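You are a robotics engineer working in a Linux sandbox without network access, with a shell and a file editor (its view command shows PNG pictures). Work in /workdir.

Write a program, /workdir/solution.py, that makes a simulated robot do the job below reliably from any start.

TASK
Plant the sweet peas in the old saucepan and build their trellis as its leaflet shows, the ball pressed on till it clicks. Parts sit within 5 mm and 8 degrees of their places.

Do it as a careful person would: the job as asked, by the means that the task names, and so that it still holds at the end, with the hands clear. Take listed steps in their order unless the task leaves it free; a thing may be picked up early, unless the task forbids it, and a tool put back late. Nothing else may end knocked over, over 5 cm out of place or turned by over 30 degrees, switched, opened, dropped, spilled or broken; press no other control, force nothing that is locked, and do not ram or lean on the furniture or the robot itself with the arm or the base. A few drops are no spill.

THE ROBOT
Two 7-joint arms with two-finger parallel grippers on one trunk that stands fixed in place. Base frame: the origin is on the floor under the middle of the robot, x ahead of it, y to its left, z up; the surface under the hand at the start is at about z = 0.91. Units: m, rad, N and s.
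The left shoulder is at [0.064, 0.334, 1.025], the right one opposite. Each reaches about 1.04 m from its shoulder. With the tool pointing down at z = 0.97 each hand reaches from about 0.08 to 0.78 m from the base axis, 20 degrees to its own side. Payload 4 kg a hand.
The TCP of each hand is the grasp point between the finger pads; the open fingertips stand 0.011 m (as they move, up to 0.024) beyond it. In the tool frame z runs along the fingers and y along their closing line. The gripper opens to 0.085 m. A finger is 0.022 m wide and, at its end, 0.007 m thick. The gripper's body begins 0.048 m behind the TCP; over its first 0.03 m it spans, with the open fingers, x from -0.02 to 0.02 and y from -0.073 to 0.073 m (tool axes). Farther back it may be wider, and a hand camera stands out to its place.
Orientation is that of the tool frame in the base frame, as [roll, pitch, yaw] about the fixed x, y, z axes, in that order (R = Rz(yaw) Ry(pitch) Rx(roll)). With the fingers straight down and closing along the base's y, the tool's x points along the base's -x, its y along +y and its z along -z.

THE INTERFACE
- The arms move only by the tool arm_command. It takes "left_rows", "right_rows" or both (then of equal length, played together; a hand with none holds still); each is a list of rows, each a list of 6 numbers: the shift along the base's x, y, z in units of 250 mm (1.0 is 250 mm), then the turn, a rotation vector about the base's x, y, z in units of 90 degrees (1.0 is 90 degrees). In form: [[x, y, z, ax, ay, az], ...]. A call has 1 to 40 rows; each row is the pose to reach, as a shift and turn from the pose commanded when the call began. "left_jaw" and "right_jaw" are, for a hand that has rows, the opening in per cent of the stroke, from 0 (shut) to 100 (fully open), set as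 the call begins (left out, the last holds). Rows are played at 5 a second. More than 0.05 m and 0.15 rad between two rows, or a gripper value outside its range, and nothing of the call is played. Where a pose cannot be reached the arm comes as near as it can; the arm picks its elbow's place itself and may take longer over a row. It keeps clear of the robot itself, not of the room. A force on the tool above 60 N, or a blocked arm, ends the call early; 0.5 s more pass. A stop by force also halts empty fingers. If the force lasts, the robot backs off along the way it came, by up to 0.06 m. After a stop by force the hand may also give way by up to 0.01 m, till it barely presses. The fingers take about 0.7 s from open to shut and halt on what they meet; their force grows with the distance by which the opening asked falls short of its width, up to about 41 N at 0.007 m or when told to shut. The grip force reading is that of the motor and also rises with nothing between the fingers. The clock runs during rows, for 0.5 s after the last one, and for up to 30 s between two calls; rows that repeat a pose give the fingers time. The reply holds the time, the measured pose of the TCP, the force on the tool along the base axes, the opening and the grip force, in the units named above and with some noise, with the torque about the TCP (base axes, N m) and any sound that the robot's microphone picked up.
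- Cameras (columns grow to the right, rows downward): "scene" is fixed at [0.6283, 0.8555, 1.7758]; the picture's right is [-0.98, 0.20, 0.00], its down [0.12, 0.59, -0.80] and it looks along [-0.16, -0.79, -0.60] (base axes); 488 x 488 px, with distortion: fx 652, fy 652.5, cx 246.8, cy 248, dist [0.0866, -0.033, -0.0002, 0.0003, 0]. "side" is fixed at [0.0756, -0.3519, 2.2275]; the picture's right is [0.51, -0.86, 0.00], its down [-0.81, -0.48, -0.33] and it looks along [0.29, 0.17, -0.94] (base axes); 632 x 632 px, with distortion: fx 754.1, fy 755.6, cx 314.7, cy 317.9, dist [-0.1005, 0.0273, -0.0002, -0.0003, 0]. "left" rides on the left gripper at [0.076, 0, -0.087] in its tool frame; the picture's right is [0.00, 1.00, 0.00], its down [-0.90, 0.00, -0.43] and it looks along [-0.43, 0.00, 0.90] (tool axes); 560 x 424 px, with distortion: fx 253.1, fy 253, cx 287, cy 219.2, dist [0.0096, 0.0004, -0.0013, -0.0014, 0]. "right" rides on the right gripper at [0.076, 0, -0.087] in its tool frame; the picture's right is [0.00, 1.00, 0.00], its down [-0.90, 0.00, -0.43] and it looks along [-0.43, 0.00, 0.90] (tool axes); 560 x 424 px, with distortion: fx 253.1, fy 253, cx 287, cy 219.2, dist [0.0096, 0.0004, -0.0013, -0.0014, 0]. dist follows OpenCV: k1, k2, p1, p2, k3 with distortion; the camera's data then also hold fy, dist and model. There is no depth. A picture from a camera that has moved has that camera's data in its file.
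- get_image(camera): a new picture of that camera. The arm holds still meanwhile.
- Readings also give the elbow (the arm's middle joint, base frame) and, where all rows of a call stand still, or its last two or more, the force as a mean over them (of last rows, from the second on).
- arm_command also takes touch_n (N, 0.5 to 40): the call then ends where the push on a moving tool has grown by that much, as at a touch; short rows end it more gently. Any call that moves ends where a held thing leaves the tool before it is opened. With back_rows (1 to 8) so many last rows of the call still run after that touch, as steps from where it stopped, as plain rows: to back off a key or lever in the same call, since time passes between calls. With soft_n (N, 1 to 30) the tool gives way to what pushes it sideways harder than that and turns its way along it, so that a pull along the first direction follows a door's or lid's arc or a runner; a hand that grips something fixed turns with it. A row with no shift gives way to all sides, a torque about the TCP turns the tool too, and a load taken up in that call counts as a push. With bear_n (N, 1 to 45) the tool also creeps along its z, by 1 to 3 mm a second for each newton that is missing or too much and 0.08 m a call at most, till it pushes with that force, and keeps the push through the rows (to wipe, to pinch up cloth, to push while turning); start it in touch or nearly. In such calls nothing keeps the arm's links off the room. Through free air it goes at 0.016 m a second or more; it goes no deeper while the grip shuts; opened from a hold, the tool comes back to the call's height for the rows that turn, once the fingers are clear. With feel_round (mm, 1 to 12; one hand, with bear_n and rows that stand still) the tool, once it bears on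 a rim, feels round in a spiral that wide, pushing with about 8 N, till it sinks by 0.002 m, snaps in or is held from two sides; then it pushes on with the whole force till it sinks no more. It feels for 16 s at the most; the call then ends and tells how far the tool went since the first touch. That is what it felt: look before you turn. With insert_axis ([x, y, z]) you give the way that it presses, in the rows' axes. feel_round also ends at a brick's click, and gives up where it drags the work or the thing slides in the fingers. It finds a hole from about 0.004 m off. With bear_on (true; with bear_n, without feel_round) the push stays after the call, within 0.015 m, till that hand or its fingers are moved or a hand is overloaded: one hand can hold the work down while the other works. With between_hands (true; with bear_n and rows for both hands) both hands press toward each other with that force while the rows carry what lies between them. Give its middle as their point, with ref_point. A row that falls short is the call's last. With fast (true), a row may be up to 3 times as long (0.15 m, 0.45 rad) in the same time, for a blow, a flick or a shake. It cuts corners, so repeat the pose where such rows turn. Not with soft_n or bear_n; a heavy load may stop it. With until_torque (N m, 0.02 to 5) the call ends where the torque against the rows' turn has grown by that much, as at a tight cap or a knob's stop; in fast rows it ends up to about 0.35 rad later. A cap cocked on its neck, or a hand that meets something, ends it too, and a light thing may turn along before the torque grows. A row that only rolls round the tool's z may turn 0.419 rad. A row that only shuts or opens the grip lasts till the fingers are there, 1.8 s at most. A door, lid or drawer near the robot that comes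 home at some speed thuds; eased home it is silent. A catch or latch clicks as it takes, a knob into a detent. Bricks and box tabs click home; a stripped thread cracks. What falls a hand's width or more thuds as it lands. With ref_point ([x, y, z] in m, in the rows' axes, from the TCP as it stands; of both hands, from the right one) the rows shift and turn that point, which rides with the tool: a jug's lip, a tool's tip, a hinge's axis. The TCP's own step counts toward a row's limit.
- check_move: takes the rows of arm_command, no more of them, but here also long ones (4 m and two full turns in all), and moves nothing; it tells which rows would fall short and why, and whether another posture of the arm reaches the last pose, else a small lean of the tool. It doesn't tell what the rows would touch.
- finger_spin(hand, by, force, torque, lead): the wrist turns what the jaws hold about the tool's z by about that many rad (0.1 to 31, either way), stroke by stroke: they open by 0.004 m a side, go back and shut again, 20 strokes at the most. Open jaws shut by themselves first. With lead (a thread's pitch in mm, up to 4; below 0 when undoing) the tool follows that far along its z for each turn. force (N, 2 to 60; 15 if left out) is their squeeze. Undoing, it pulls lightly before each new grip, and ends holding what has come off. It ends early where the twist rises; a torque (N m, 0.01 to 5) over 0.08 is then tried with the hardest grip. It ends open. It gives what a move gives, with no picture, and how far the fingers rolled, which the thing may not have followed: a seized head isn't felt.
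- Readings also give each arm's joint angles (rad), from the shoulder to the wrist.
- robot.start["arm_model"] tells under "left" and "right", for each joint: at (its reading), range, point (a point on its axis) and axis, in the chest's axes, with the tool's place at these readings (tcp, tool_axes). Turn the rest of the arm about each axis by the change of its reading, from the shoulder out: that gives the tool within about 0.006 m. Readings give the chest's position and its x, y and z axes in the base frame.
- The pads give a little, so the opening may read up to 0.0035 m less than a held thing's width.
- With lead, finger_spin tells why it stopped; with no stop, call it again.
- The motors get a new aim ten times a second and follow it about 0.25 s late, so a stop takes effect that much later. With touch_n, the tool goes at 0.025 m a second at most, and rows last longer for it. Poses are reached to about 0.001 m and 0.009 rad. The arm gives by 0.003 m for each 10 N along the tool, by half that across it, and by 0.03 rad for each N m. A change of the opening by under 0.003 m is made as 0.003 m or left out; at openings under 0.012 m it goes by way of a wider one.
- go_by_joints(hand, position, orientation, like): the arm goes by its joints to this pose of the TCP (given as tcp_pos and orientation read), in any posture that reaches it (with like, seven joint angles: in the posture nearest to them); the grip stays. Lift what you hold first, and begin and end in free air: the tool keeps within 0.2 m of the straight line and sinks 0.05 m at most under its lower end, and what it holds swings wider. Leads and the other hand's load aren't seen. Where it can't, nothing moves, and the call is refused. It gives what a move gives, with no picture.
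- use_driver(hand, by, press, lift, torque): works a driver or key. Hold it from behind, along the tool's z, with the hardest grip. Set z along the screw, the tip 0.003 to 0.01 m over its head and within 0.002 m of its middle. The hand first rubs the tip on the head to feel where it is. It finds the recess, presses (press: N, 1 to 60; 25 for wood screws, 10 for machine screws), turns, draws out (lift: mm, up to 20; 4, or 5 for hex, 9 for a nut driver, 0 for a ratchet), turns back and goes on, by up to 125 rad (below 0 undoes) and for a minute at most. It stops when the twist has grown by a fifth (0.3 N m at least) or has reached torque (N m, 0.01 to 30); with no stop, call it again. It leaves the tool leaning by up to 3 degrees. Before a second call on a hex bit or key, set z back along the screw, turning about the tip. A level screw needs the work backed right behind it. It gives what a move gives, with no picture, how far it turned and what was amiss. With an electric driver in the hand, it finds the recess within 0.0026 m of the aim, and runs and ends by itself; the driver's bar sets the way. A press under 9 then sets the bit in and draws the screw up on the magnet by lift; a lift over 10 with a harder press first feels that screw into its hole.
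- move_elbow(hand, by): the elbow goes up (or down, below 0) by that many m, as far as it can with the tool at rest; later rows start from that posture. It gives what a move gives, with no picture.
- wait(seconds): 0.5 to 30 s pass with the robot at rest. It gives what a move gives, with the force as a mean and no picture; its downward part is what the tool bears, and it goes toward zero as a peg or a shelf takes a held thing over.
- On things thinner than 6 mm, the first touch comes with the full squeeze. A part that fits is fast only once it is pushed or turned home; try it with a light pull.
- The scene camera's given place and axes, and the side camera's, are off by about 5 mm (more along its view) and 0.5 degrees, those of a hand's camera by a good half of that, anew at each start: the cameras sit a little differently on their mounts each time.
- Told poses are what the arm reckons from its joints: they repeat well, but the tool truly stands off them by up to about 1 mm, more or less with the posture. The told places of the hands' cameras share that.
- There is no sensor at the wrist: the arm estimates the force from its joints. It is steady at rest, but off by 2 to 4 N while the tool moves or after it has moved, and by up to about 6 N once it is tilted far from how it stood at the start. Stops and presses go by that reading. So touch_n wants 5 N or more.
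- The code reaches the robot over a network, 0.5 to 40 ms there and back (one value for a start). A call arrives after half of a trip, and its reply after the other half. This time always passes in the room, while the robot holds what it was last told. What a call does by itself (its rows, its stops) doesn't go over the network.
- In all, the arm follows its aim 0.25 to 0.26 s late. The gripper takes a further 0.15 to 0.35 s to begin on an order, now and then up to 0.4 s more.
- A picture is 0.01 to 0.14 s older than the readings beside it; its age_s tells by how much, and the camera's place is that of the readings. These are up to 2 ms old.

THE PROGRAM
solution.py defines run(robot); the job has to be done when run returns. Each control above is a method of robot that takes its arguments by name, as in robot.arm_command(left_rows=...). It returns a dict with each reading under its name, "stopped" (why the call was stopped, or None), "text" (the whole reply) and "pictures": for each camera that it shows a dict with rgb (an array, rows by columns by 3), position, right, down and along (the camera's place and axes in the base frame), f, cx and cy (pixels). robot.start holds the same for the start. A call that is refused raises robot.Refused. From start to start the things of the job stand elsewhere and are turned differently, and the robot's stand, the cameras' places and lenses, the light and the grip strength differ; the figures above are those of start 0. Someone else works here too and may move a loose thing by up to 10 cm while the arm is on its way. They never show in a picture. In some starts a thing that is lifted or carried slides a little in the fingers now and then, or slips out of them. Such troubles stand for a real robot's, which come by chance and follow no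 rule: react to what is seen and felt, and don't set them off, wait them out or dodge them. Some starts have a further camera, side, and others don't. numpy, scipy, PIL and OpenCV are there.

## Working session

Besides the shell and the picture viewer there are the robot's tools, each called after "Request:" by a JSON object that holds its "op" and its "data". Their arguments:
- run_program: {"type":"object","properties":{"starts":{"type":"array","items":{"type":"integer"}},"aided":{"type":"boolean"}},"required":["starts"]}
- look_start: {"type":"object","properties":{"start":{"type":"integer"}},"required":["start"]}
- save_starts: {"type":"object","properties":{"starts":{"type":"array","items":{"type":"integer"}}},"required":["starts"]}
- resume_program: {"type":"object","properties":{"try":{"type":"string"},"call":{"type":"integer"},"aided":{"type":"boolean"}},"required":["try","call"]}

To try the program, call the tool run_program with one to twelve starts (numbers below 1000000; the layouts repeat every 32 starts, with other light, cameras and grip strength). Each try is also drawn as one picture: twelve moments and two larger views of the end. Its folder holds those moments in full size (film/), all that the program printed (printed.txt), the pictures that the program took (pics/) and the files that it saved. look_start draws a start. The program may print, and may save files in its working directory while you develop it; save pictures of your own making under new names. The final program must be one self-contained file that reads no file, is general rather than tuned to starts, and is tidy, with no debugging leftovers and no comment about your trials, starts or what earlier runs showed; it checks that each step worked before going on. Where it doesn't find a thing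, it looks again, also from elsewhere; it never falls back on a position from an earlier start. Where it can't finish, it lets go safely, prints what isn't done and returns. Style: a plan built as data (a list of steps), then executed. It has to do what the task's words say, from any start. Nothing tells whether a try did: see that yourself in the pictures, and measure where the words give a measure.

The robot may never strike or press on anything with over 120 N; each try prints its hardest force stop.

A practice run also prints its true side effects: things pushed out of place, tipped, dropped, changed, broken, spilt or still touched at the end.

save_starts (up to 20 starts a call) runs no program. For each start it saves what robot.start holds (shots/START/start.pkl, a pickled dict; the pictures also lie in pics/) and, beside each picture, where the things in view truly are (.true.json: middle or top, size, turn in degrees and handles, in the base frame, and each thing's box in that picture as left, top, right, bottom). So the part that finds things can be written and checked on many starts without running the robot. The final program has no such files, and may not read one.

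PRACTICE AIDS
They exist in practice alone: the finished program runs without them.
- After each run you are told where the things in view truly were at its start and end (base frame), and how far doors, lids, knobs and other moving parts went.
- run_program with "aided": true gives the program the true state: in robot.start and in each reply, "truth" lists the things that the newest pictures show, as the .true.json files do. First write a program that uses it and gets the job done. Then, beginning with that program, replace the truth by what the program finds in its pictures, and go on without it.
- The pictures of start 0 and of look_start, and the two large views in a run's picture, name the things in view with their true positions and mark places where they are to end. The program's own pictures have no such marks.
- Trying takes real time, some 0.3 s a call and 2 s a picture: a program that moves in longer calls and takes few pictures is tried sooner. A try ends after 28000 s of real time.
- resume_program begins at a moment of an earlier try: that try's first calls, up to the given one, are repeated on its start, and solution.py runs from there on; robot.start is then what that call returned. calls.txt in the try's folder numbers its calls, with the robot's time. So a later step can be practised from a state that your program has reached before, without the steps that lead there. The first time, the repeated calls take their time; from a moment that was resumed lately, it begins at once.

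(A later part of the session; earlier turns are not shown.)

View /workdir/tmp/scene_0.png

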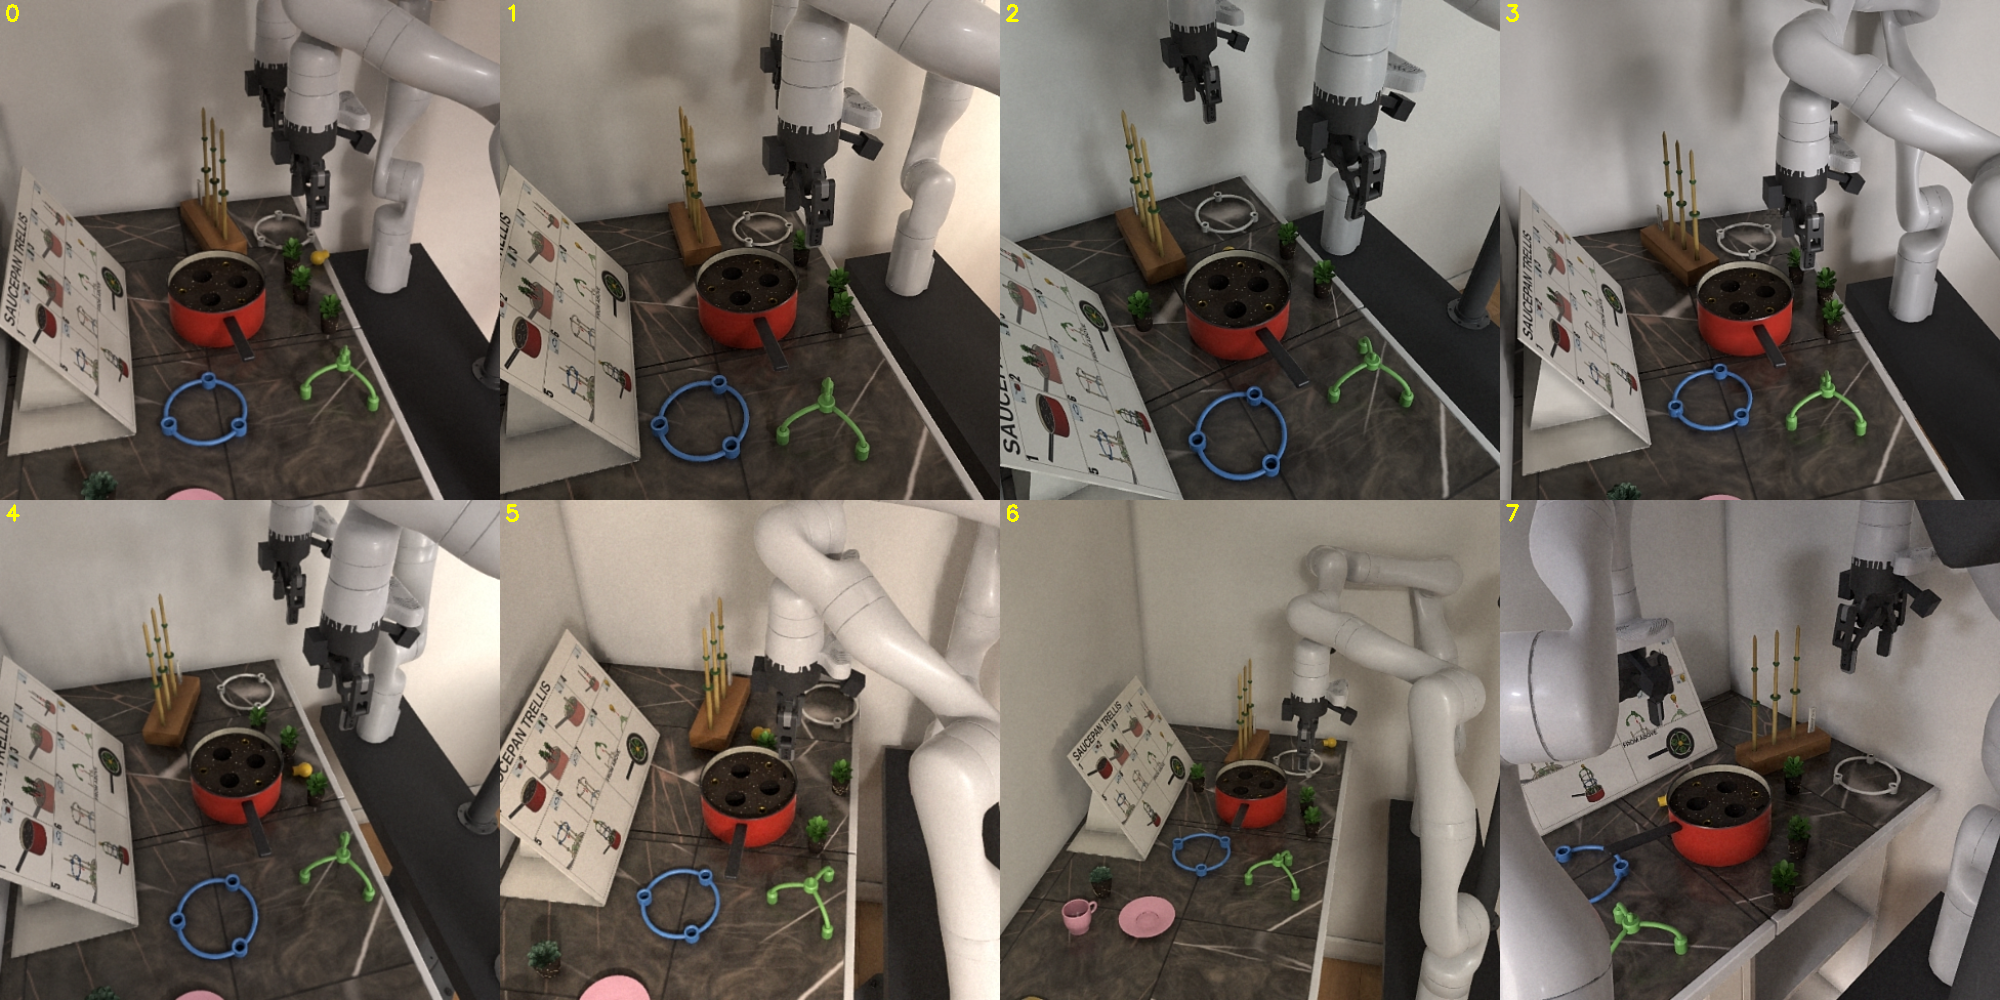

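View /workdir/tmp/side_0.png

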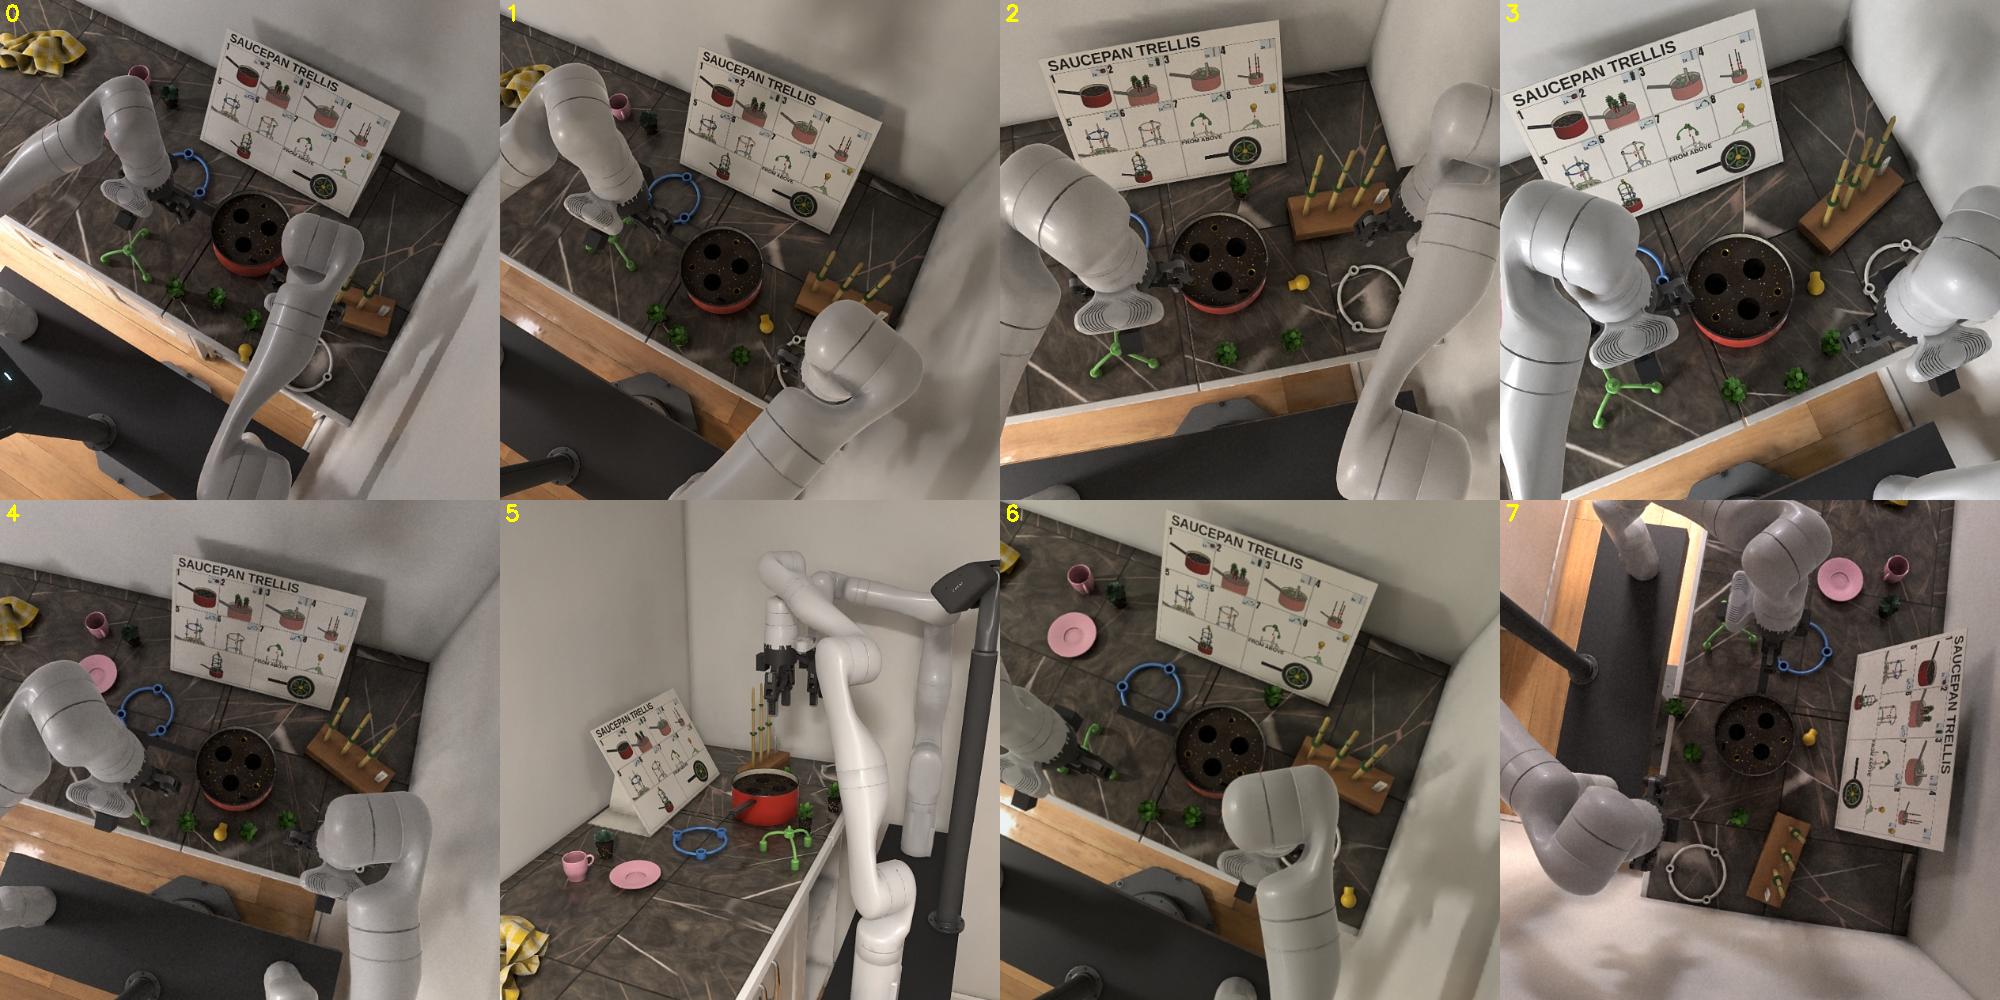

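View /workdir/tmp/side_1.png

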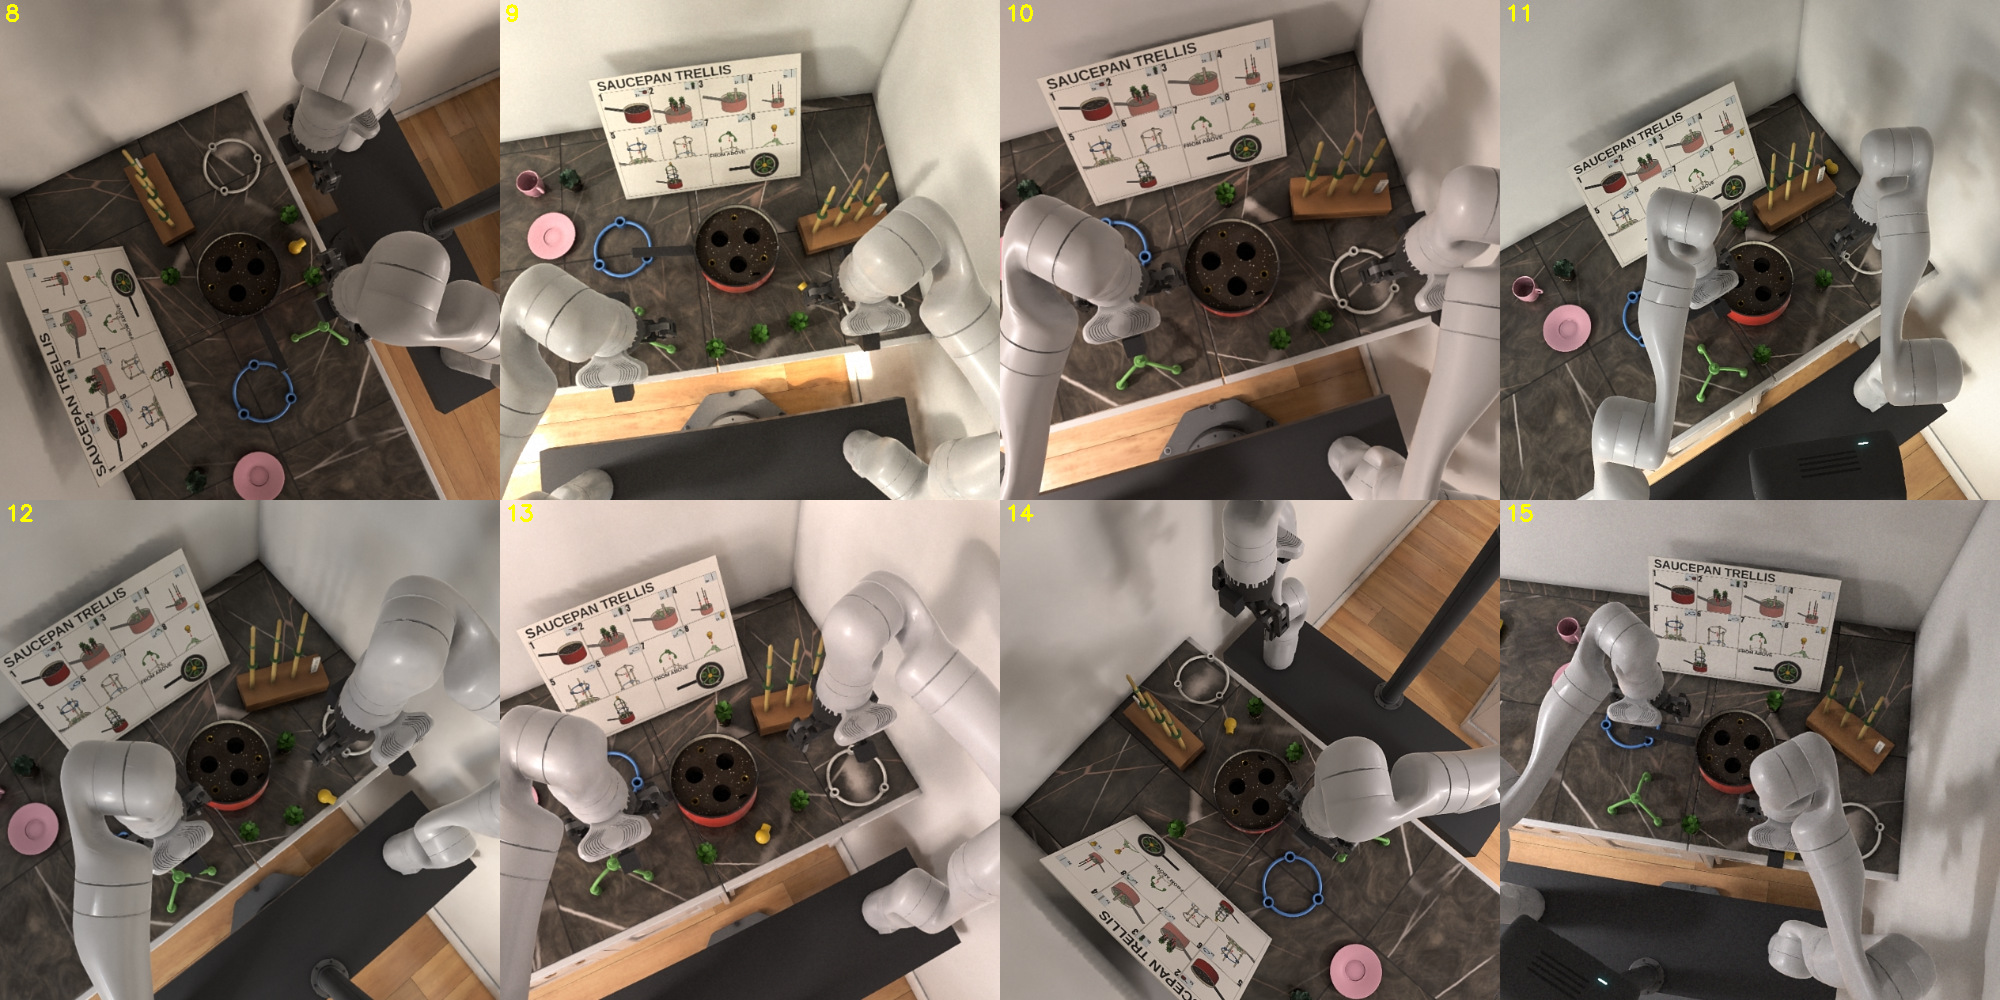

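```bash
cd /workdir; cat > tmp/truth.py <<'E'
import json,glob,os
def truth(s):
    out={}
    for f in glob.glob(f'/workdir/shots/{s}/pics/*.true.json'):
        for t in json.load(open(f))['things']:
            out[(t['name'],tuple(t['centre']))]=t
    return sorted(out.values(),key=lambda t:(t['name'],t['centre'][1]))
if __name__=='__main__':
    import collections
    by=collections.defaultdict(list)
    for s in sorted(int(x) for x in os.listdir('/workdir/shots')):
        for t in truth(s): by[t['name']].append((s,t))
    for n,l in by.items():
        print(n,l[0][1]['size'],l[0][1]['foot_top_z'], set(tuple(t['size']) for s,t in l), set(tuple(t['foot_top_z']) for s,t in l))
        print('  ',' | '.join(f"{s}:{t['centre'][0]:.3f},{t['centre'][1]:.3f},{t['yaw']:.0f}" for s,t in l))
E
python3 tmp/truth.py; python3 -c "
import pickle
for s in range(16):
    d=pickle.load(open(f'/workdir/shots/{s}/start.pkl','rb'))
    print(s,d['left_tcp_pos'],d['left_orientation'],d['right_tcp_pos'],d['right_orientation'],d['chest position'],d['pictures']['left']['f'],d['pictures']['right']['f'],d['pictures']['left']['dist'])
"
```

```text
beaded cane [0.022, 0.022, 0.29] [0.915, 1.205] {(0.022, 0.022, 0.29)} {(0.915, 1.205)}
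   0:0.477,-0.391,-77 | 0:0.466,-0.342,-77 | 0:0.455,-0.293,-77 | 1:0.569,-0.445,-87 | 1:0.566,-0.395,-87 | 1:0.564,-0.345,-87 | 2:0.537,-0.377,-90 | 2:0.538,-0.327,-90 | 2:0.538,-0.277,-90 | 3:0.592,-0.470,-69 | 3:0.575,-0.423,-69 | 3:0.557,-0.376,-69 | 4:0.586,-0.364,-113 | 4:0.606,-0.318,-113 | 4:0.625,-0.272,-113 | 5:0.544,-0.367,-97 | 5:0.550,-0.318,-97 | 5:0.556,-0.268,-97 | 6:0.581,-0.374,-94 | 6:0.585,-0.324,-94 | 6:0.588,-0.274,-94 | 7:0.543,-0.433,-102 | 7:0.553,-0.384,-102 | 7:0.564,-0.335,-102 | 8:0.596,-0.355,-86 | 8:0.592,-0.305,-86 | 8:0.589,-0.255,-86 | 9:0.582,-0.371,-82 | 9:0.575,-0.321,-82 | 9:0.568,-0.272,-82 | 10:0.588,-0.471,-102 | 10:0.598,-0.422,-102 | 10:0.609,-0.373,-102 | 11:0.546,-0.431,-90 | 11:0.547,-0.381,-90 | 11:0.547,-0.331,-90 | 12:0.536,-0.337,-110 | 12:0.553,-0.291,-110 | 12:0.570,-0.244,-110 | 13:0.539,-0.362,-100 | 13:0.548,-0.313,-100 | 13:0.556,-0.263,-100 | 14:0.477,-0.383,-93 | 14:0.479,-0.333,-93 | 14:0.481,-0.283,-93 | 15:0.554,-0.423,-121 | 15:0.579,-0.380,-121 | 15:0.605,-0.337,-121
blue trellis hoop [0.137, 0.144, 0.016] [0.91, 0.926] {(0.137, 0.144, 0.016)} {(0.91, 0.926)}
   0:0.561,0.131,-73 | 1:0.629,0.061,-92 | 2:0.564,0.101,-106 | 3:0.610,-0.015,-85 | 4:0.597,0.168,-96 | 5:0.545,0.130,-92 | 6:0.604,0.101,-105 | 7:0.533,0.095,-93 | 8:0.568,0.167,-67 | 9:0.603,0.167,-90 | 10:0.612,0.031,-85 | 11:0.480,0.048,-76 | 12:0.521,0.140,-69 | 13:0.571,0.116,-92 | 14:0.557,0.108,-106 | 15:0.529,0.117,-103
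cane rack [0.2, 0.08, 0.04] [0.91, 0.95] {(0.2, 0.08, 0.04)} {(0.91, 0.95)}
   0:0.471,-0.366,-78 | 1:0.567,-0.420,-87 | 2:0.537,-0.352,-90 | 3:0.583,-0.446,-69 | 4:0.596,-0.341,-113 | 5:0.547,-0.343,-97 | 6:0.583,-0.349,-94 | 7:0.548,-0.408,-102 | 8:0.594,-0.330,-86 | 9:0.578,-0.346,-82 | 10:0.593,-0.447,-102 | 11:0.546,-0.406,-90 | 12:0.545,-0.314,-110 | 13:0.543,-0.337,-100 | 14:0.478,-0.358,-93
green trellis dome [0.129, 0.114, 0.076] [0.91, 0.986] {(0.129, 0.114, 0.076)} {(0.91, 0.986)}
   0:0.340,0.119,-83 | 1:0.472,0.115,-86 | 2:0.356,0.114,-91 | 3:0.447,0.062,-81 | 4:0.382,0.136,-90 | 5:0.338,0.099,-89 | 6:0.428,0.161,-74 | 7:0.365,0.106,-103 | 8:0.400,0.087,-89 | 9:0.401,0.137,-86 | 10:0.393,0.021,-90 | 11:0.296,-0.010,-92 | 12:0.340,0.129,-84 | 13:0.392,0.160,-100 | 14:0.387,0.154,-90 | 15:0.347,0.060,-95
old red saucepan [0.314, 0.183, 0.105] [0.91, 1.015] {(0.314, 0.183, 0.105)} {(0.91, 1.015)}
   0:0.496,-0.034,-85 | 1:0.509,-0.080,-91 | 2:0.468,-0.031,-92 | 3:0.502,-0.125,-90 | 4:0.502,-0.025,-90 | 5:0.452,-0.025,-90 | 6:0.521,-0.037,-88 | 7:0.452,-0.075,-90 | 8:0.502,-0.025,-90 | 9:0.552,-0.028,-93 | 10:0.502,-0.125,-90 | 11:0.402,-0.125,-90 | 12:0.452,-0.025,-90 | 13:0.452,-0.025,-90 | 14:0.452,-0.025,-90 | 15:0.476,-0.077,-91
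sweet pea label [0.016, 0.005, 0.095] [0.915, 1.01] {(0.016, 0.005, 0.095)} {(0.915, 1.01)}
   0:0.487,-0.440,-78 | 1:0.572,-0.494,-87 | 2:0.537,-0.427,-90 | 3:0.610,-0.516,-69 | 4:0.567,-0.410,-113 | 5:0.538,-0.417,-97 | 6:0.578,-0.424,-94 | 7:0.532,-0.481,-102 | 8:0.599,-0.405,-86 | 9:0.589,-0.420,-82 | 10:0.577,-0.520,-102 | 11:0.546,-0.481,-90 | 12:0.519,-0.384,-110 | 13:0.530,-0.411,-100 | 14:0.474,-0.433,-93 | 15:0.528,-0.466,-121
sweet pea seedling [0.039, 0.039, 0.082] [0.91, 0.992] {(0.039, 0.039, 0.082)} {(0.91, 0.992)}
   0:0.330,-0.203,-175 | 0:0.334,-0.111,-55 | 0:0.304,-0.021,-93 | 1:0.362,-0.271,-3 | 1:0.338,-0.134,-82 | 1:0.357,-0.070,-90 | 2:0.300,-0.202,-102 | 2:0.618,-0.161,-65 | 2:0.297,-0.080,-115 | 3:0.360,-0.300,-1 | 3:0.327,-0.217,-157 | 3:0.351,-0.118,-86 | 4:0.419,-0.232,21 | 4:0.372,-0.155,88 | 4:0.357,-0.020,-90 | 5:0.433,-0.223,-115 | 5:0.279,-0.164,176 | 5:0.317,-0.019,-56 | 6:0.677,-0.155,-80 | 6:0.382,-0.104,51 | 6:0.357,-0.020,-90 | 7:0.445,-0.326,-46 | 7:0.318,-0.198,66 | 7:0.262,-0.102,3 | 8:0.345,-0.165,-44 | 8:0.639,-0.152,47 | 8:0.357,-0.020,-90 | 9:0.373,-0.200,26 | 9:0.359,-0.115,103 | 9:0.342,-0.021,-107 | 10:0.355,-0.327,26 | 10:0.346,-0.241,-6 | 10:0.652,-0.218,3 | 11:0.322,-0.332,78 | 11:0.555,-0.248,23 | 11:0.251,-0.115,-86 | 12:0.419,-0.221,-100 | 12:0.283,-0.134,1 | 12:0.312,-0.040,-112 | 13:0.336,-0.230,1 | 13:0.589,-0.173,146 | 13:0.318,-0.013,-100 | 14:0.296,-0.222,111 | 14:0.629,-0.166,164 | 14:0.322,-0.080,98 | 15:0.331,-0.273,-63 | 15:0.614,-0.214,-168 | 15:0.293,-0.070,-93
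white trellis hoop [0.137, 0.141, 0.016] [0.91, 0.926] {(0.137, 0.141, 0.016)} {(0.91, 0.926)}
   0:0.315,-0.343,177 | 1:0.411,-0.407,79 | 2:0.357,-0.374,-70 | 3:0.422,-0.470,-4 | 4:0.411,-0.374,11 | 5:0.312,-0.413,140 | 6:0.435,-0.335,-87 | 7:0.370,-0.473,-152 | 8:0.407,-0.336,80 | 9:0.400,-0.377,38 | 10:0.414,-0.440,-90 | 11:0.337,-0.485,-12 | 12:0.367,-0.377,-83 | 13:0.337,-0.381,130 | 14:0.312,-0.383,114 | 15:0.340,-0.435,-164
yellow ball finial [0.03, 0.03, 0.039] [0.91, 0.94] {(0.03, 0.03, 0.039)} {(0.91, 0.94)}
   0:0.265,-0.224,-154 | 1:0.455,-0.285,39 | 2:0.409,-0.240,96 | 3:0.471,-0.323,-20 | 4:0.359,-0.095,-4 | 5:0.453,-0.290,-161 | 6:0.358,-0.451,19 | 7:0.581,-0.119,66 | 8:0.354,-0.097,-170 | 9:0.441,-0.235,34 | 10:0.491,-0.556,23 | 11:0.571,-0.539,-5 | 12:0.273,-0.224,-155 | 13:0.312,-0.137,-46 | 14:0.363,-0.245,38 | 15:0.265,-0.288,-99
small pink saucer [0.113, 0.113, 0.018] [0.91, 0.928] {(0.113, 0.113, 0.018)} {(0.91, 0.928)}
   1:0.652,0.280,-90 | 3:0.652,0.230,-90 | 7:0.602,0.280,-90 | 10:0.652,0.230,-90 | 11:0.552,0.230,-90 | 12:0.602,0.330,-90 | 13:0.602,0.330,-90 | 14:0.602,0.330,-90 | 15:0.602,0.280,-90
trellis leaflet [0.42, 0.193, 0.265] [0.91, 1.175] {(0.42, 0.193, 0.265)} {(0.91, 1.175)}
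   1:0.816,-0.110,-90 | 3:0.816,-0.160,-90 | 7:0.766,-0.110,-90 | 10:0.813,-0.161,-90 | 11:0.716,-0.160,-90 | 12:0.764,-0.041,-90 | 14:0.766,-0.060,-90 | 15:0.766,-0.110,-90
bare succulent [0.048, 0.048, 0.07] [0.91, 0.98] {(0.048, 0.048, 0.07)} {(0.91, 0.98)}
   7:0.722,0.220,-90 | 14:0.722,0.270,-90 | 15:0.722,0.220,-90
0 [0.3757, 0.0201, 1.2222] [3.141, 0.0, -3.141] [0.3552, -0.2931, 1.1884] [3.14, 0.0, -3.141] [-0.0, 0.0, 1.0247] 253.1 253.1 [ 0.0096  0.0004 -0.0013 -0.0014  0.    ]
1 [0.4593, -0.0211, 1.1881] [3.14, 0.0, -3.141] [0.3621, -0.4054, 1.1887] [3.14, 0.004, -3.142] [-0.0001, 0.0, 1.0249] 253.1 253.1 [ 0.0096  0.0004 -0.0013 -0.0014  0.    ]
2 [0.3767, 0.0116, 1.2326] [-3.138, 0.0, 3.141] [0.4026, -0.3656, 1.1885] [-3.142, 0.002, 3.14] [-0.0, 0.0002, 1.0247] 253.1 253.1 [ 0.0096  0.0004 -0.0013 -0.0014  0.    ]
3 [0.4581, -0.038, 1.1885] [3.142, 0.0, -3.141] [0.3235, -0.3268, 1.1884] [-3.141, 0.0, 3.14] [-0.0001, -0.0001, 1.0248] 253.1 253.1 [ 0.0096  0.0004 -0.0013 -0.0014  0.    ]
4 [0.375, 0.0287, 1.2252] [3.142, 0.0, 3.14] [0.3528, -0.295, 1.1881] [3.14, 0.002, -3.141] [0.0, -0.0001, 1.0248] 253.1 253.1 [ 0.0096  0.0004 -0.0013 -0.0014  0.    ]
5 [0.3753, 0.0242, 1.2498] [-3.14, 0.001, 3.141] [0.366, -0.2782, 1.1887] [-3.141, 0.0, 3.142] [-0.0001, 0.0001, 1.0248] 253.1 253.1 [ 0.0096  0.0004 -0.0013 -0.0014  0.    ]
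6 [0.3701, 0.0665, 1.1887] [-3.141, 0.0, 3.141] [0.3811, -0.2577, 1.1883] [3.141, 0.002, -3.141] [0.0002, -0.0001, 1.0248] 253.1 253.1 [ 0.0096  0.0004 -0.0013 -0.0014  0.    ]
7 [0.4596, 0.0116, 1.1886] [3.141, 0.0, 3.142] [0.316, -0.3341, 1.2356] [3.142, 0.002, -3.142] [-0.0001, 0.0001, 1.0247] 253.1 253.1 [ 0.0096  0.0004 -0.0013 -0.0014  0.    ]
8 [0.375, 0.028, 1.2293] [-3.142, 0.0, 3.14] [0.3175, -0.201, 1.2121] [3.14, 0.002, -3.14] [-0.0001, 0.0001, 1.0249] 253.1 253.1 [ 0.0096  0.0004 -0.0013 -0.0014  0.    ]
9 [0.3641, 0.0947, 1.1881] [3.141, -0.002, -3.142] [0.3834, -0.2549, 1.1885] [3.14, 0.001, 3.142] [-0.0, -0.0001, 1.0249] 253.1 253.1 [ 0.0096  0.0004 -0.0013 -0.0014  0.    ]
10 [0.4578, -0.0388, 1.1885] [-3.14, 0.0, -3.142] [0.3863, -0.4298, 1.1884] [3.141, 0.002, -3.14] [-0.0, -0.0002, 1.0248] 253.1 253.1 [ 0.0096  0.0004 -0.0013 -0.0014  0.    ]
11 [0.3719, -0.05, 1.2101] [3.142, -0.002, 3.14] [0.291, -0.3557, 1.2287] [3.142, 0.0, 3.141] [-0.0, 0.0002, 1.0248] 253.1 253.1 [ 0.0096  0.0004 -0.0013 -0.0014  0.    ]
12 [0.3693, 0.0711, 1.1887] [3.142, 0.0, 3.14] [0.3046, -0.2213, 1.2415] [3.141, 0.0, 3.14] [0.0001, -0.0, 1.0248] 253.1 253.1 [ 0.0096  0.0004 -0.0013 -0.0014  0.    ]
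13 [0.3673, 0.0803, 1.1885] [-3.141, 0.0, -3.141] [0.3681, -0.2755, 1.1885] [3.141, 0.0, -3.141] [-0.0001, -0.0002, 1.0247] 253.1 253.1 [ 0.0096  0.0004 -0.0013 -0.0014  0.    ]
14 [0.4576, 0.0453, 1.1884] [3.141, 0.0, -3.142] [0.2721, -0.2598, 1.2713] [3.141, 0.0, -3.14] [0.0, -0.0001, 1.0246] 253.1 253.1 [ 0.0096  0.0004 -0.0013 -0.0014  0.    ]
15 [0.4596, 0.0105, 1.1887] [-3.14, 0.002, -3.142] [0.2775, -0.2541, 1.2614] [-3.142, 0.0, 3.14] [-0.0001, 0.0, 1.0249] 253.1 253.1 [ 0.0096  0.0004 -0.0013 -0.0014  0.    ]
```

```bash
cd /workdir; cat > tmp/cam.py <<'E'
import numpy as np, cv2, pickle, json
def K(p): return np.array([[p['f'],0,p['cx']],[0,p.get('fy',p['f']),p['cy']],[0,0,1.]])
def Rm(p): return np.array([p['right'],p['down'],p['along']],float)
def rays(p,uv):
    uv=np.asarray(uv,float).reshape(-1,1,2)
    n=cv2.undistortPoints(uv,K(p),np.asarray(p['dist'],float)).reshape(-1,2)
    d=np.c_[n,np.ones(len(n))]@Rm(p)
    return d/np.linalg.norm(d,axis=1)[:,None]
def on_z(p,uv,z):
    d=rays(p,uv); o=np.asarray(p['position'],float)
    return o+d*((z-o[2])/d[:,2])[:,None]
def proj(p,X):
    X=np.asarray(X,float).reshape(-1,3)
    c=(X-np.asarray(p['position']))@Rm(p).T
    return cv2.projectPoints(c,np.zeros(3),np.zeros(3),K(p),np.asarray(p['dist'],float))[0].reshape(-1,2)
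def load(path):
    p=json.load(open(path.replace('.png','.json')))
    p={k:(np.array(v) if isinstance(v,list) else v) for k,v in p.items()}
    p['rgb']=cv2.imread(path)[:,:,::-1].copy()
    return p
def start(s): return pickle.load(open(f'/workdir/shots/{s}/start.pkl','rb'))
E
cd tmp; python3 -c "
from cam import *
p=start(0)['pictures']['side']
print(on_z(p,[(289,38),(506,141)],1.175),on_z(p,[(254,177),(441,274)],0.91))
"
```

```text
[[ 0.81593269  0.13686874  1.175     ]
 [ 0.81969471 -0.27602957  1.175     ]] [[ 0.67210422  0.14079662  0.91      ]
 [ 0.67552177 -0.27620398  0.91      ]]
```

```bash
cd /workdir; cat > tmp/lib0.py <<'E'
import numpy as np, cv2
from scipy.spatial.transform import Rotation as Rot
DOWN=np.array([[-1.,0,0],[0,1,0],[0,0,-1]])
def Rz(a): return Rot.from_euler('z',a,degrees=True).as_matrix()
def Ry(a): return Rot.from_euler('y',a,degrees=True).as_matrix()
def Rx(a): return Rot.from_euler('x',a,degrees=True).as_matrix()
class Bot:
    def __init__(s,robot):
        s.r=robot; s.last=robot.start
    def pose(s,h):
        return np.array(s.last[h+'_tcp_pos']),Rot.from_euler('xyz',s.last[h+'_orientation']).as_matrix()
    def rows(s,h,p,R,step=0.04,rstep=0.13):
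        p0,R0=s.pose(h)
        if R is None: R=R0
        d=np.asarray(p)-p0; rv=Rot.from_matrix(R@R0.T).as_rotvec()
        n=int(max(1,np.ceil(np.linalg.norm(d)/step),np.ceil(np.linalg.norm(rv)/rstep)))
        return [list(np.r_[d*(i+1)/n/0.25,rv*(i+1)/n/(np.pi/2)]) for i in range(n)]
    def move(s,h,p,R=None,step=0.04,rstep=0.13,jaw=None,**kw):
        rows=s.rows(h,p,R,step,rstep)
        a={h+'_rows':rows}
        if jaw is not None: a[h+'_jaw']=jaw
        s.last=s.r.arm_command(**a,**kw)
        q,Q=s.pose(h)
        print(h,'move',np.round(p,4),'err',np.round((q-p)*1000,1),'stopped',s.last['stopped'],'F',s.last[h+'_wrist_force'],'w',s.last[h+'_width'],'t',s.last['t'],list(s.last['pictures']) if 'pictures' in s.last else None)
        return s.last
    def pic(s,c):
        r=s.r.get_image(camera=c)
        return r['pictures'][c]
    def cam_at(s,h,c,R):
        return s.move(h,np.asarray(c)-R@np.array([0.076,0,-0.087]),R)
E
cat tmp/lib0.py > solution.py; cat >> solution.py <<'E'
def run(robot):
    b=Bot(robot)
    print([m for m in dir(robot) if not m.startswith('_')])
    b.move('right',[0.3,-0.35,1.3],DOWN)
    R=Ry(-35)@DOWN
    n=np.array([-0.877,0,0.48]); up=np.array([0.48,0,0.877]); c=np.array([0.745,-0.066,1.043])
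    b.cam_at('left',c+n*0.33+up*0.05,R)
    print(b.last['text'])
    r=robot.get_image(camera='left'); print(r.keys()); print(r['text'])
    for v in (0.02,-0.045):
        for y in (0.14,0.05,-0.05,-0.14):
            b.cam_at('left',c+n*0.155+up*v+np.array([0,y if v>0 else -y,0]),R if v>0 else Ry(-25)@DOWN)
            b.pic('left')
    b.cam_at('left',c+n*0.33+up*0.05,R)
    for z in (1.3,1.2,1.14):
        b.cam_at('left',[0.5,-0.1,z+0.02],Ry(25.5)@DOWN); b.pic('left')
E
```

```text
(no output)
```

Request:
{"op": "run_program", "data": {"starts": [0], "aided": true}}

```text
start 0: the program ran to its end; ended at 21 s after 26 calls; force stops 0; side effects: none; picture: runs/002_start0/film.png
truly, at the start (base frame, m): old red saucepan middle [0.496, -0.034, 0.962], turned -85.0 degrees; white trellis hoop middle [0.315, -0.343, 0.918], turned 177.0 degrees; sweet pea seedling middle [0.304, -0.021, 0.951], turned -93.0 degrees; blue trellis hoop middle [0.561, 0.131, 0.918], turned -73.0 degrees; sweet pea seedling middle [0.334, -0.111, 0.951], turned -55.0 degrees; beaded cane middle [0.477, -0.391, 1.06], turned -77.0 degrees; sweet pea label middle [0.487, -0.44, 0.962], turned -78.0 degrees; sweet pea seedling middle [0.33, -0.203, 0.951], turned -175.0 degrees; beaded cane middle [0.466, -0.342, 1.06], turned -77.0 degrees; beaded cane middle [0.455, -0.293, 1.06], turned -77.0 degrees; green trellis dome middle [0.34, 0.119, 0.948], turned -83.0 degrees; yellow ball finial middle [0.265, -0.224, 0.925], turned -154.0 degrees; cane rack middle [0.471, -0.366, 0.93], turned -78.0 degrees
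truly, at the end (base frame, m): old red saucepan middle [0.496, -0.034, 0.962], turned -85.0 degrees; white trellis hoop middle [0.315, -0.343, 0.918], turned 177.0 degrees; sweet pea seedling middle [0.304, -0.021, 0.951], turned -93.0 degrees; blue trellis hoop middle [0.561, 0.131, 0.918], turned -73.0 degrees; sweet pea seedling middle [0.334, -0.111, 0.951], turned -55.0 degrees; beaded cane middle [0.477, -0.391, 1.06], turned -77.0 degrees; sweet pea label middle [0.487, -0.44, 0.962], turned -78.0 degrees; sweet pea seedling middle [0.33, -0.203, 0.951], turned -175.0 degrees; beaded cane middle [0.466, -0.342, 1.06], turned -77.0 degrees; beaded cane middle [0.455, -0.293, 1.06], turned -77.0 degrees; green trellis dome middle [0.34, 0.119, 0.948], turned -83.0 degrees; yellow ball finial middle [0.265, -0.224, 0.925], turned -154.0 degrees; trellis leaflet middle [0.766, -0.06, 1.043], turned -90.0 degrees; cane rack middle [0.471, -0.366, 0.93], turned -78.0 degrees
['Refused', 'start']
right move [ 0.3  -0.35  1.3 ] err [  9.4   9.6 -20. ] stopped None F [1.4, 1.4, -0.2] w 0.0851 t 1.7 []
left move [ 0.5917 -0.066   1.2176] err [-0.3 -0.3 -0.5] stopped None F [-0.7, -1.1, -0.2] w 0.0851 t 3.5 []
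t: 3.5
left_tcp_pos: [0.5914, -0.0663, 1.2171]
left_orientation: [3.136, 0.609, 3.14]
left_wrist_force: [-0.7, -1.1, -0.2]
left_ft_torque: [0.11, -0.08, 0.05]
left_width: 0.0851
left_grip_force: 0.1
left_joint angles: [0.881, 0.586, 0.112, 0.675, 0.368, 1.45, 2.375]
left_elbow: [0.212, 0.1529, 1.3751]
right_tcp_pos: [0.3097, -0.3404, 1.28]
right_orientation: [3.14, 0.0, -3.141]
right_wrist_force: [0.5, 1.3, 0.4]
right_ft_torque: [-0.1, 0.21, 0.01]
right_width: 0.0851
right_grip_force: 0.1
right_joint angles: [0.805, -0.122, 0.691, 1.18, 0.086, 2.053, 3.065]
right_elbow: [0.0323, -0.3688, 1.443]
left joints allow a turn about the tool's z of: [0.698, -5.76]
chest position: [-0.0, 0.0, 1.0247]
chest axes: [[1.0, 0.0, 0.0], [0.0, 1.0, 0.0], [0.0, 0.0, 1.0]]
dict_keys(['stopped', 'text', 'taken', 'truth', 'pictures'])
taken
left move [0.7308 0.074  1.1073] err [0.5 0.5 0.5] stopped None F [1.1, -0.7, -0.2] w 0.0851 t 5.4 []
left move [ 0.7308 -0.016   1.1073] err [-0.5 -0.2  0.8] stopped None F [-0.8, 0.1, -1.3] w 0.0851 t 6.8 []
left move [ 0.7308 -0.116   1.1073] err [-1.  11.7 -1.8] stopped None F [0.1, -1.1, 0.1] w 0.0851 t 8.6 []
left move [ 0.7308 -0.206   1.1073] err [-1.7 98.6 -1.9] stopped None F [0.5, -1.0, 0.0] w 0.0851 t 9.9 []
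left move [ 0.6931 -0.206   1.0312] err [31.6 91.5 66.9] stopped None F [0.2, -1.3, 0.3] w 0.0851 t 11.4 []
left move [ 0.6931 -0.116   1.0312] err [ 0.3 -0.1  2.5] stopped None F [0.0, -0.7, 0.6] w 0.0851 t 12.4 []
left move [ 0.6931 -0.016   1.0312] err [-0.5  0.2 -2. ] stopped None F [-0.4, -0.7, -1.1] w 0.0851 t 13.7 []
left move [0.6931 0.074  1.0312] err [ 0.1 -0.2 -0.1] stopped None F [-0.1, -1.0, -0.9] w 0.0851 t 15.0 []
left move [ 0.5917 -0.066   1.2176] err [ 0.3  0.3 -0.1] stopped None F [0.8, -1.0, -1.5] w 0.0851 t 17.0 []
left move [ 0.5311 -0.1     1.2088] err [48.7 28.2  6.1] stopped None F [0.0, -1.9, -0.3] w 0.0851 t 18.6 []
left move [ 0.5311 -0.1     1.1088] err [ 47.1  28.8 103.9] stopped None F [0.3, -1.6, -0.1] w 0.0851 t 19.6 []
left move [ 0.5311 -0.1     1.0488] err [ 45.7  28.6 160.4] stopped None F [-0.4, -1.0, -1.3] w 0.0851 t 20.5 []
```

```bash
cd /workdir; ls runs/002_start0 runs/002_start0/pics; cat runs/002_start0/calls.txt | cut -c1-200 | head -30; python3 -c "
import cv2,glob,numpy as np
fs=sorted(glob.glob('runs/002_start0/pics/*_left.png'))
print(fs)
ims=[cv2.rotate(cv2.imread(f),cv2.ROTATE_180) for f in fs[1:10]]
cv2.imwrite('tmp/a.png',np.vstack([np.hstack(ims[i:i+3]) for i in (0,3,6)]))
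"
```

```text
runs/002_start0:
calls.txt
film
film.png
pics
printed.txt
solution.py

runs/002_start0/pics:
000_left.json
000_left.png
000_right.json
000_right.png
000_scene.json
000_scene.png
000_side.json
000_side.png
003_left.json
003_left.png
006_left.json
006_left.png
008_left.json
008_left.png
010_left.json
010_left.png
012_left.json
012_left.png
015_left.json
015_left.png
017_left.json
017_left.png
019_left.json
019_left.png
021_left.json
021_left.png
025_left.json
025_left.png
027_left.json
027_left.png
029_left.json
029_left.png
1 1.7 s arm_command
2 3.5 s arm_command
3 3.6 s get_image
4 5.4 s arm_command
5 5.5 s get_image
6 6.8 s arm_command
7 6.9 s get_image
8 8.6 s arm_command
9 8.7 s get_image
10 9.9 s arm_command
11 9.9 s get_image
12 11.4 s arm_command
13 11.4 s get_image
14 12.4 s arm_command
15 12.4 s get_image
16 13.7 s arm_command
17 13.7 s get_image
18 15.0 s arm_command
19 15.1 s get_image
20 17.0 s arm_command
21 18.6 s arm_command
22 18.7 s get_image
23 19.6 s arm_command
24 19.6 s get_image
25 20.5 s arm_command
26 20.5 s get_image
['runs/002_start0/pics/000_left.png', 'runs/002_start0/pics/003_left.png', 'runs/002_start0/pics/006_left.png', 'runs/002_start0/pics/008_left.png', 'runs/002_start0/pics/010_left.png', 'runs/002_start0/pics/012_left.png', 'runs/002_start0/pics/015_left.png', 'runs/002_start0/pics/017_left.png', 'runs/002_start0/pics/019_left.png', 'runs/002_start0/pics/021_left.png', 'runs/002_start0/pics/025_left.png', 'runs/002_start0/pics/027_left.png', 'runs/002_start0/pics/029_left.png']
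```

View /workdir/tmp/a.png

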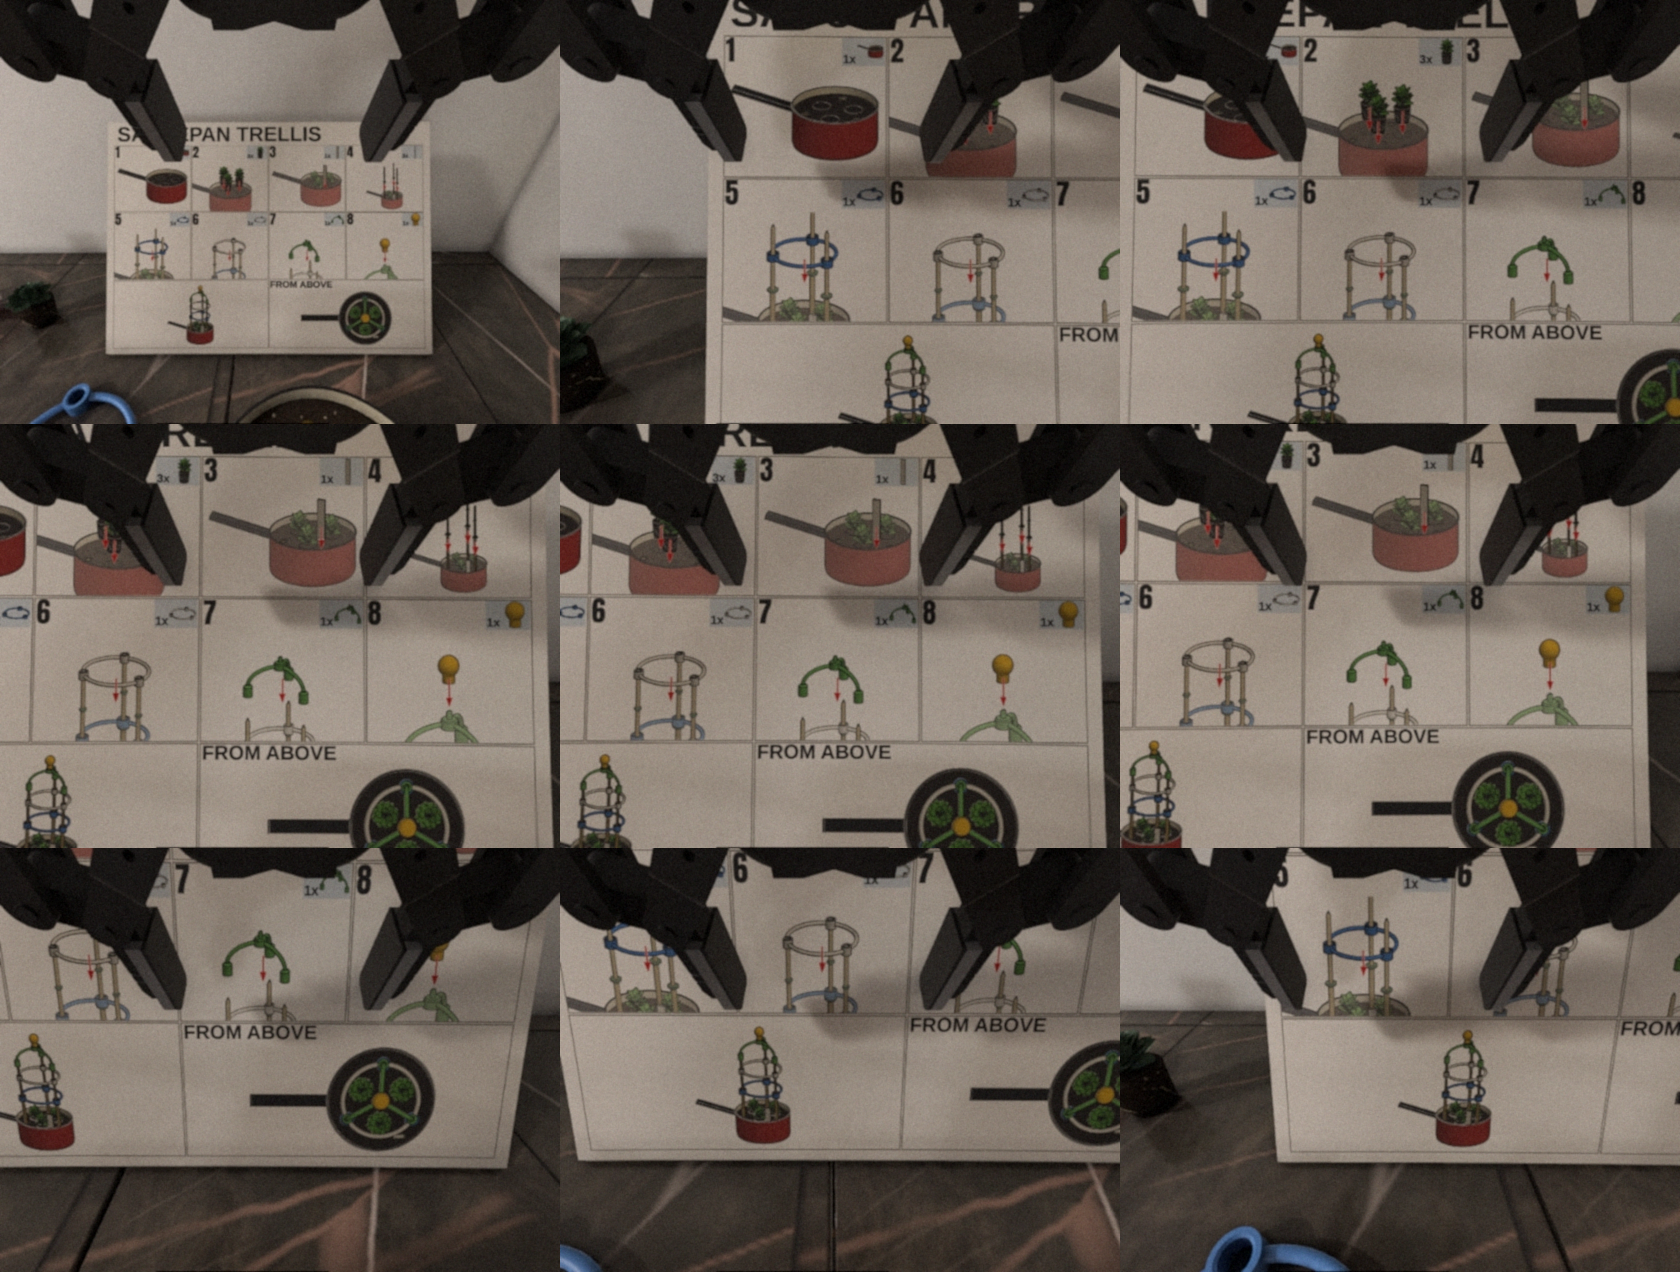

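```bash
cd /workdir; python3 -c "
import cv2,glob,numpy as np
def L(n): return cv2.rotate(cv2.imread(f'runs/002_start0/pics/{n}_left.png'),cv2.ROTATE_180)
def g(im): return (255*(im/255.)**0.6).astype(np.uint8)
a=cv2.resize(L('017')[170:320,230:460],None,fx=4,fy=4,interpolation=cv2.INTER_CUBIC)
b=cv2.resize(L('019')[160:310,100:330],None,fx=4,fy=4,interpolation=cv2.INTER_CUBIC)
c=cv2.resize(L('012')[20:170,190:420],None,fx=4,fy=4,interpolation=cv2.INTER_CUBIC)
d=cv2.resize(L('006')[25:175,150:380],None,fx=4,fy=4,interpolation=cv2.INTER_CUBIC)
cv2.imwrite('tmp/a.png',g(np.vstack([np.hstack([a,b]),np.hstack([c,d])])))
"
```

```text
(no output)
```

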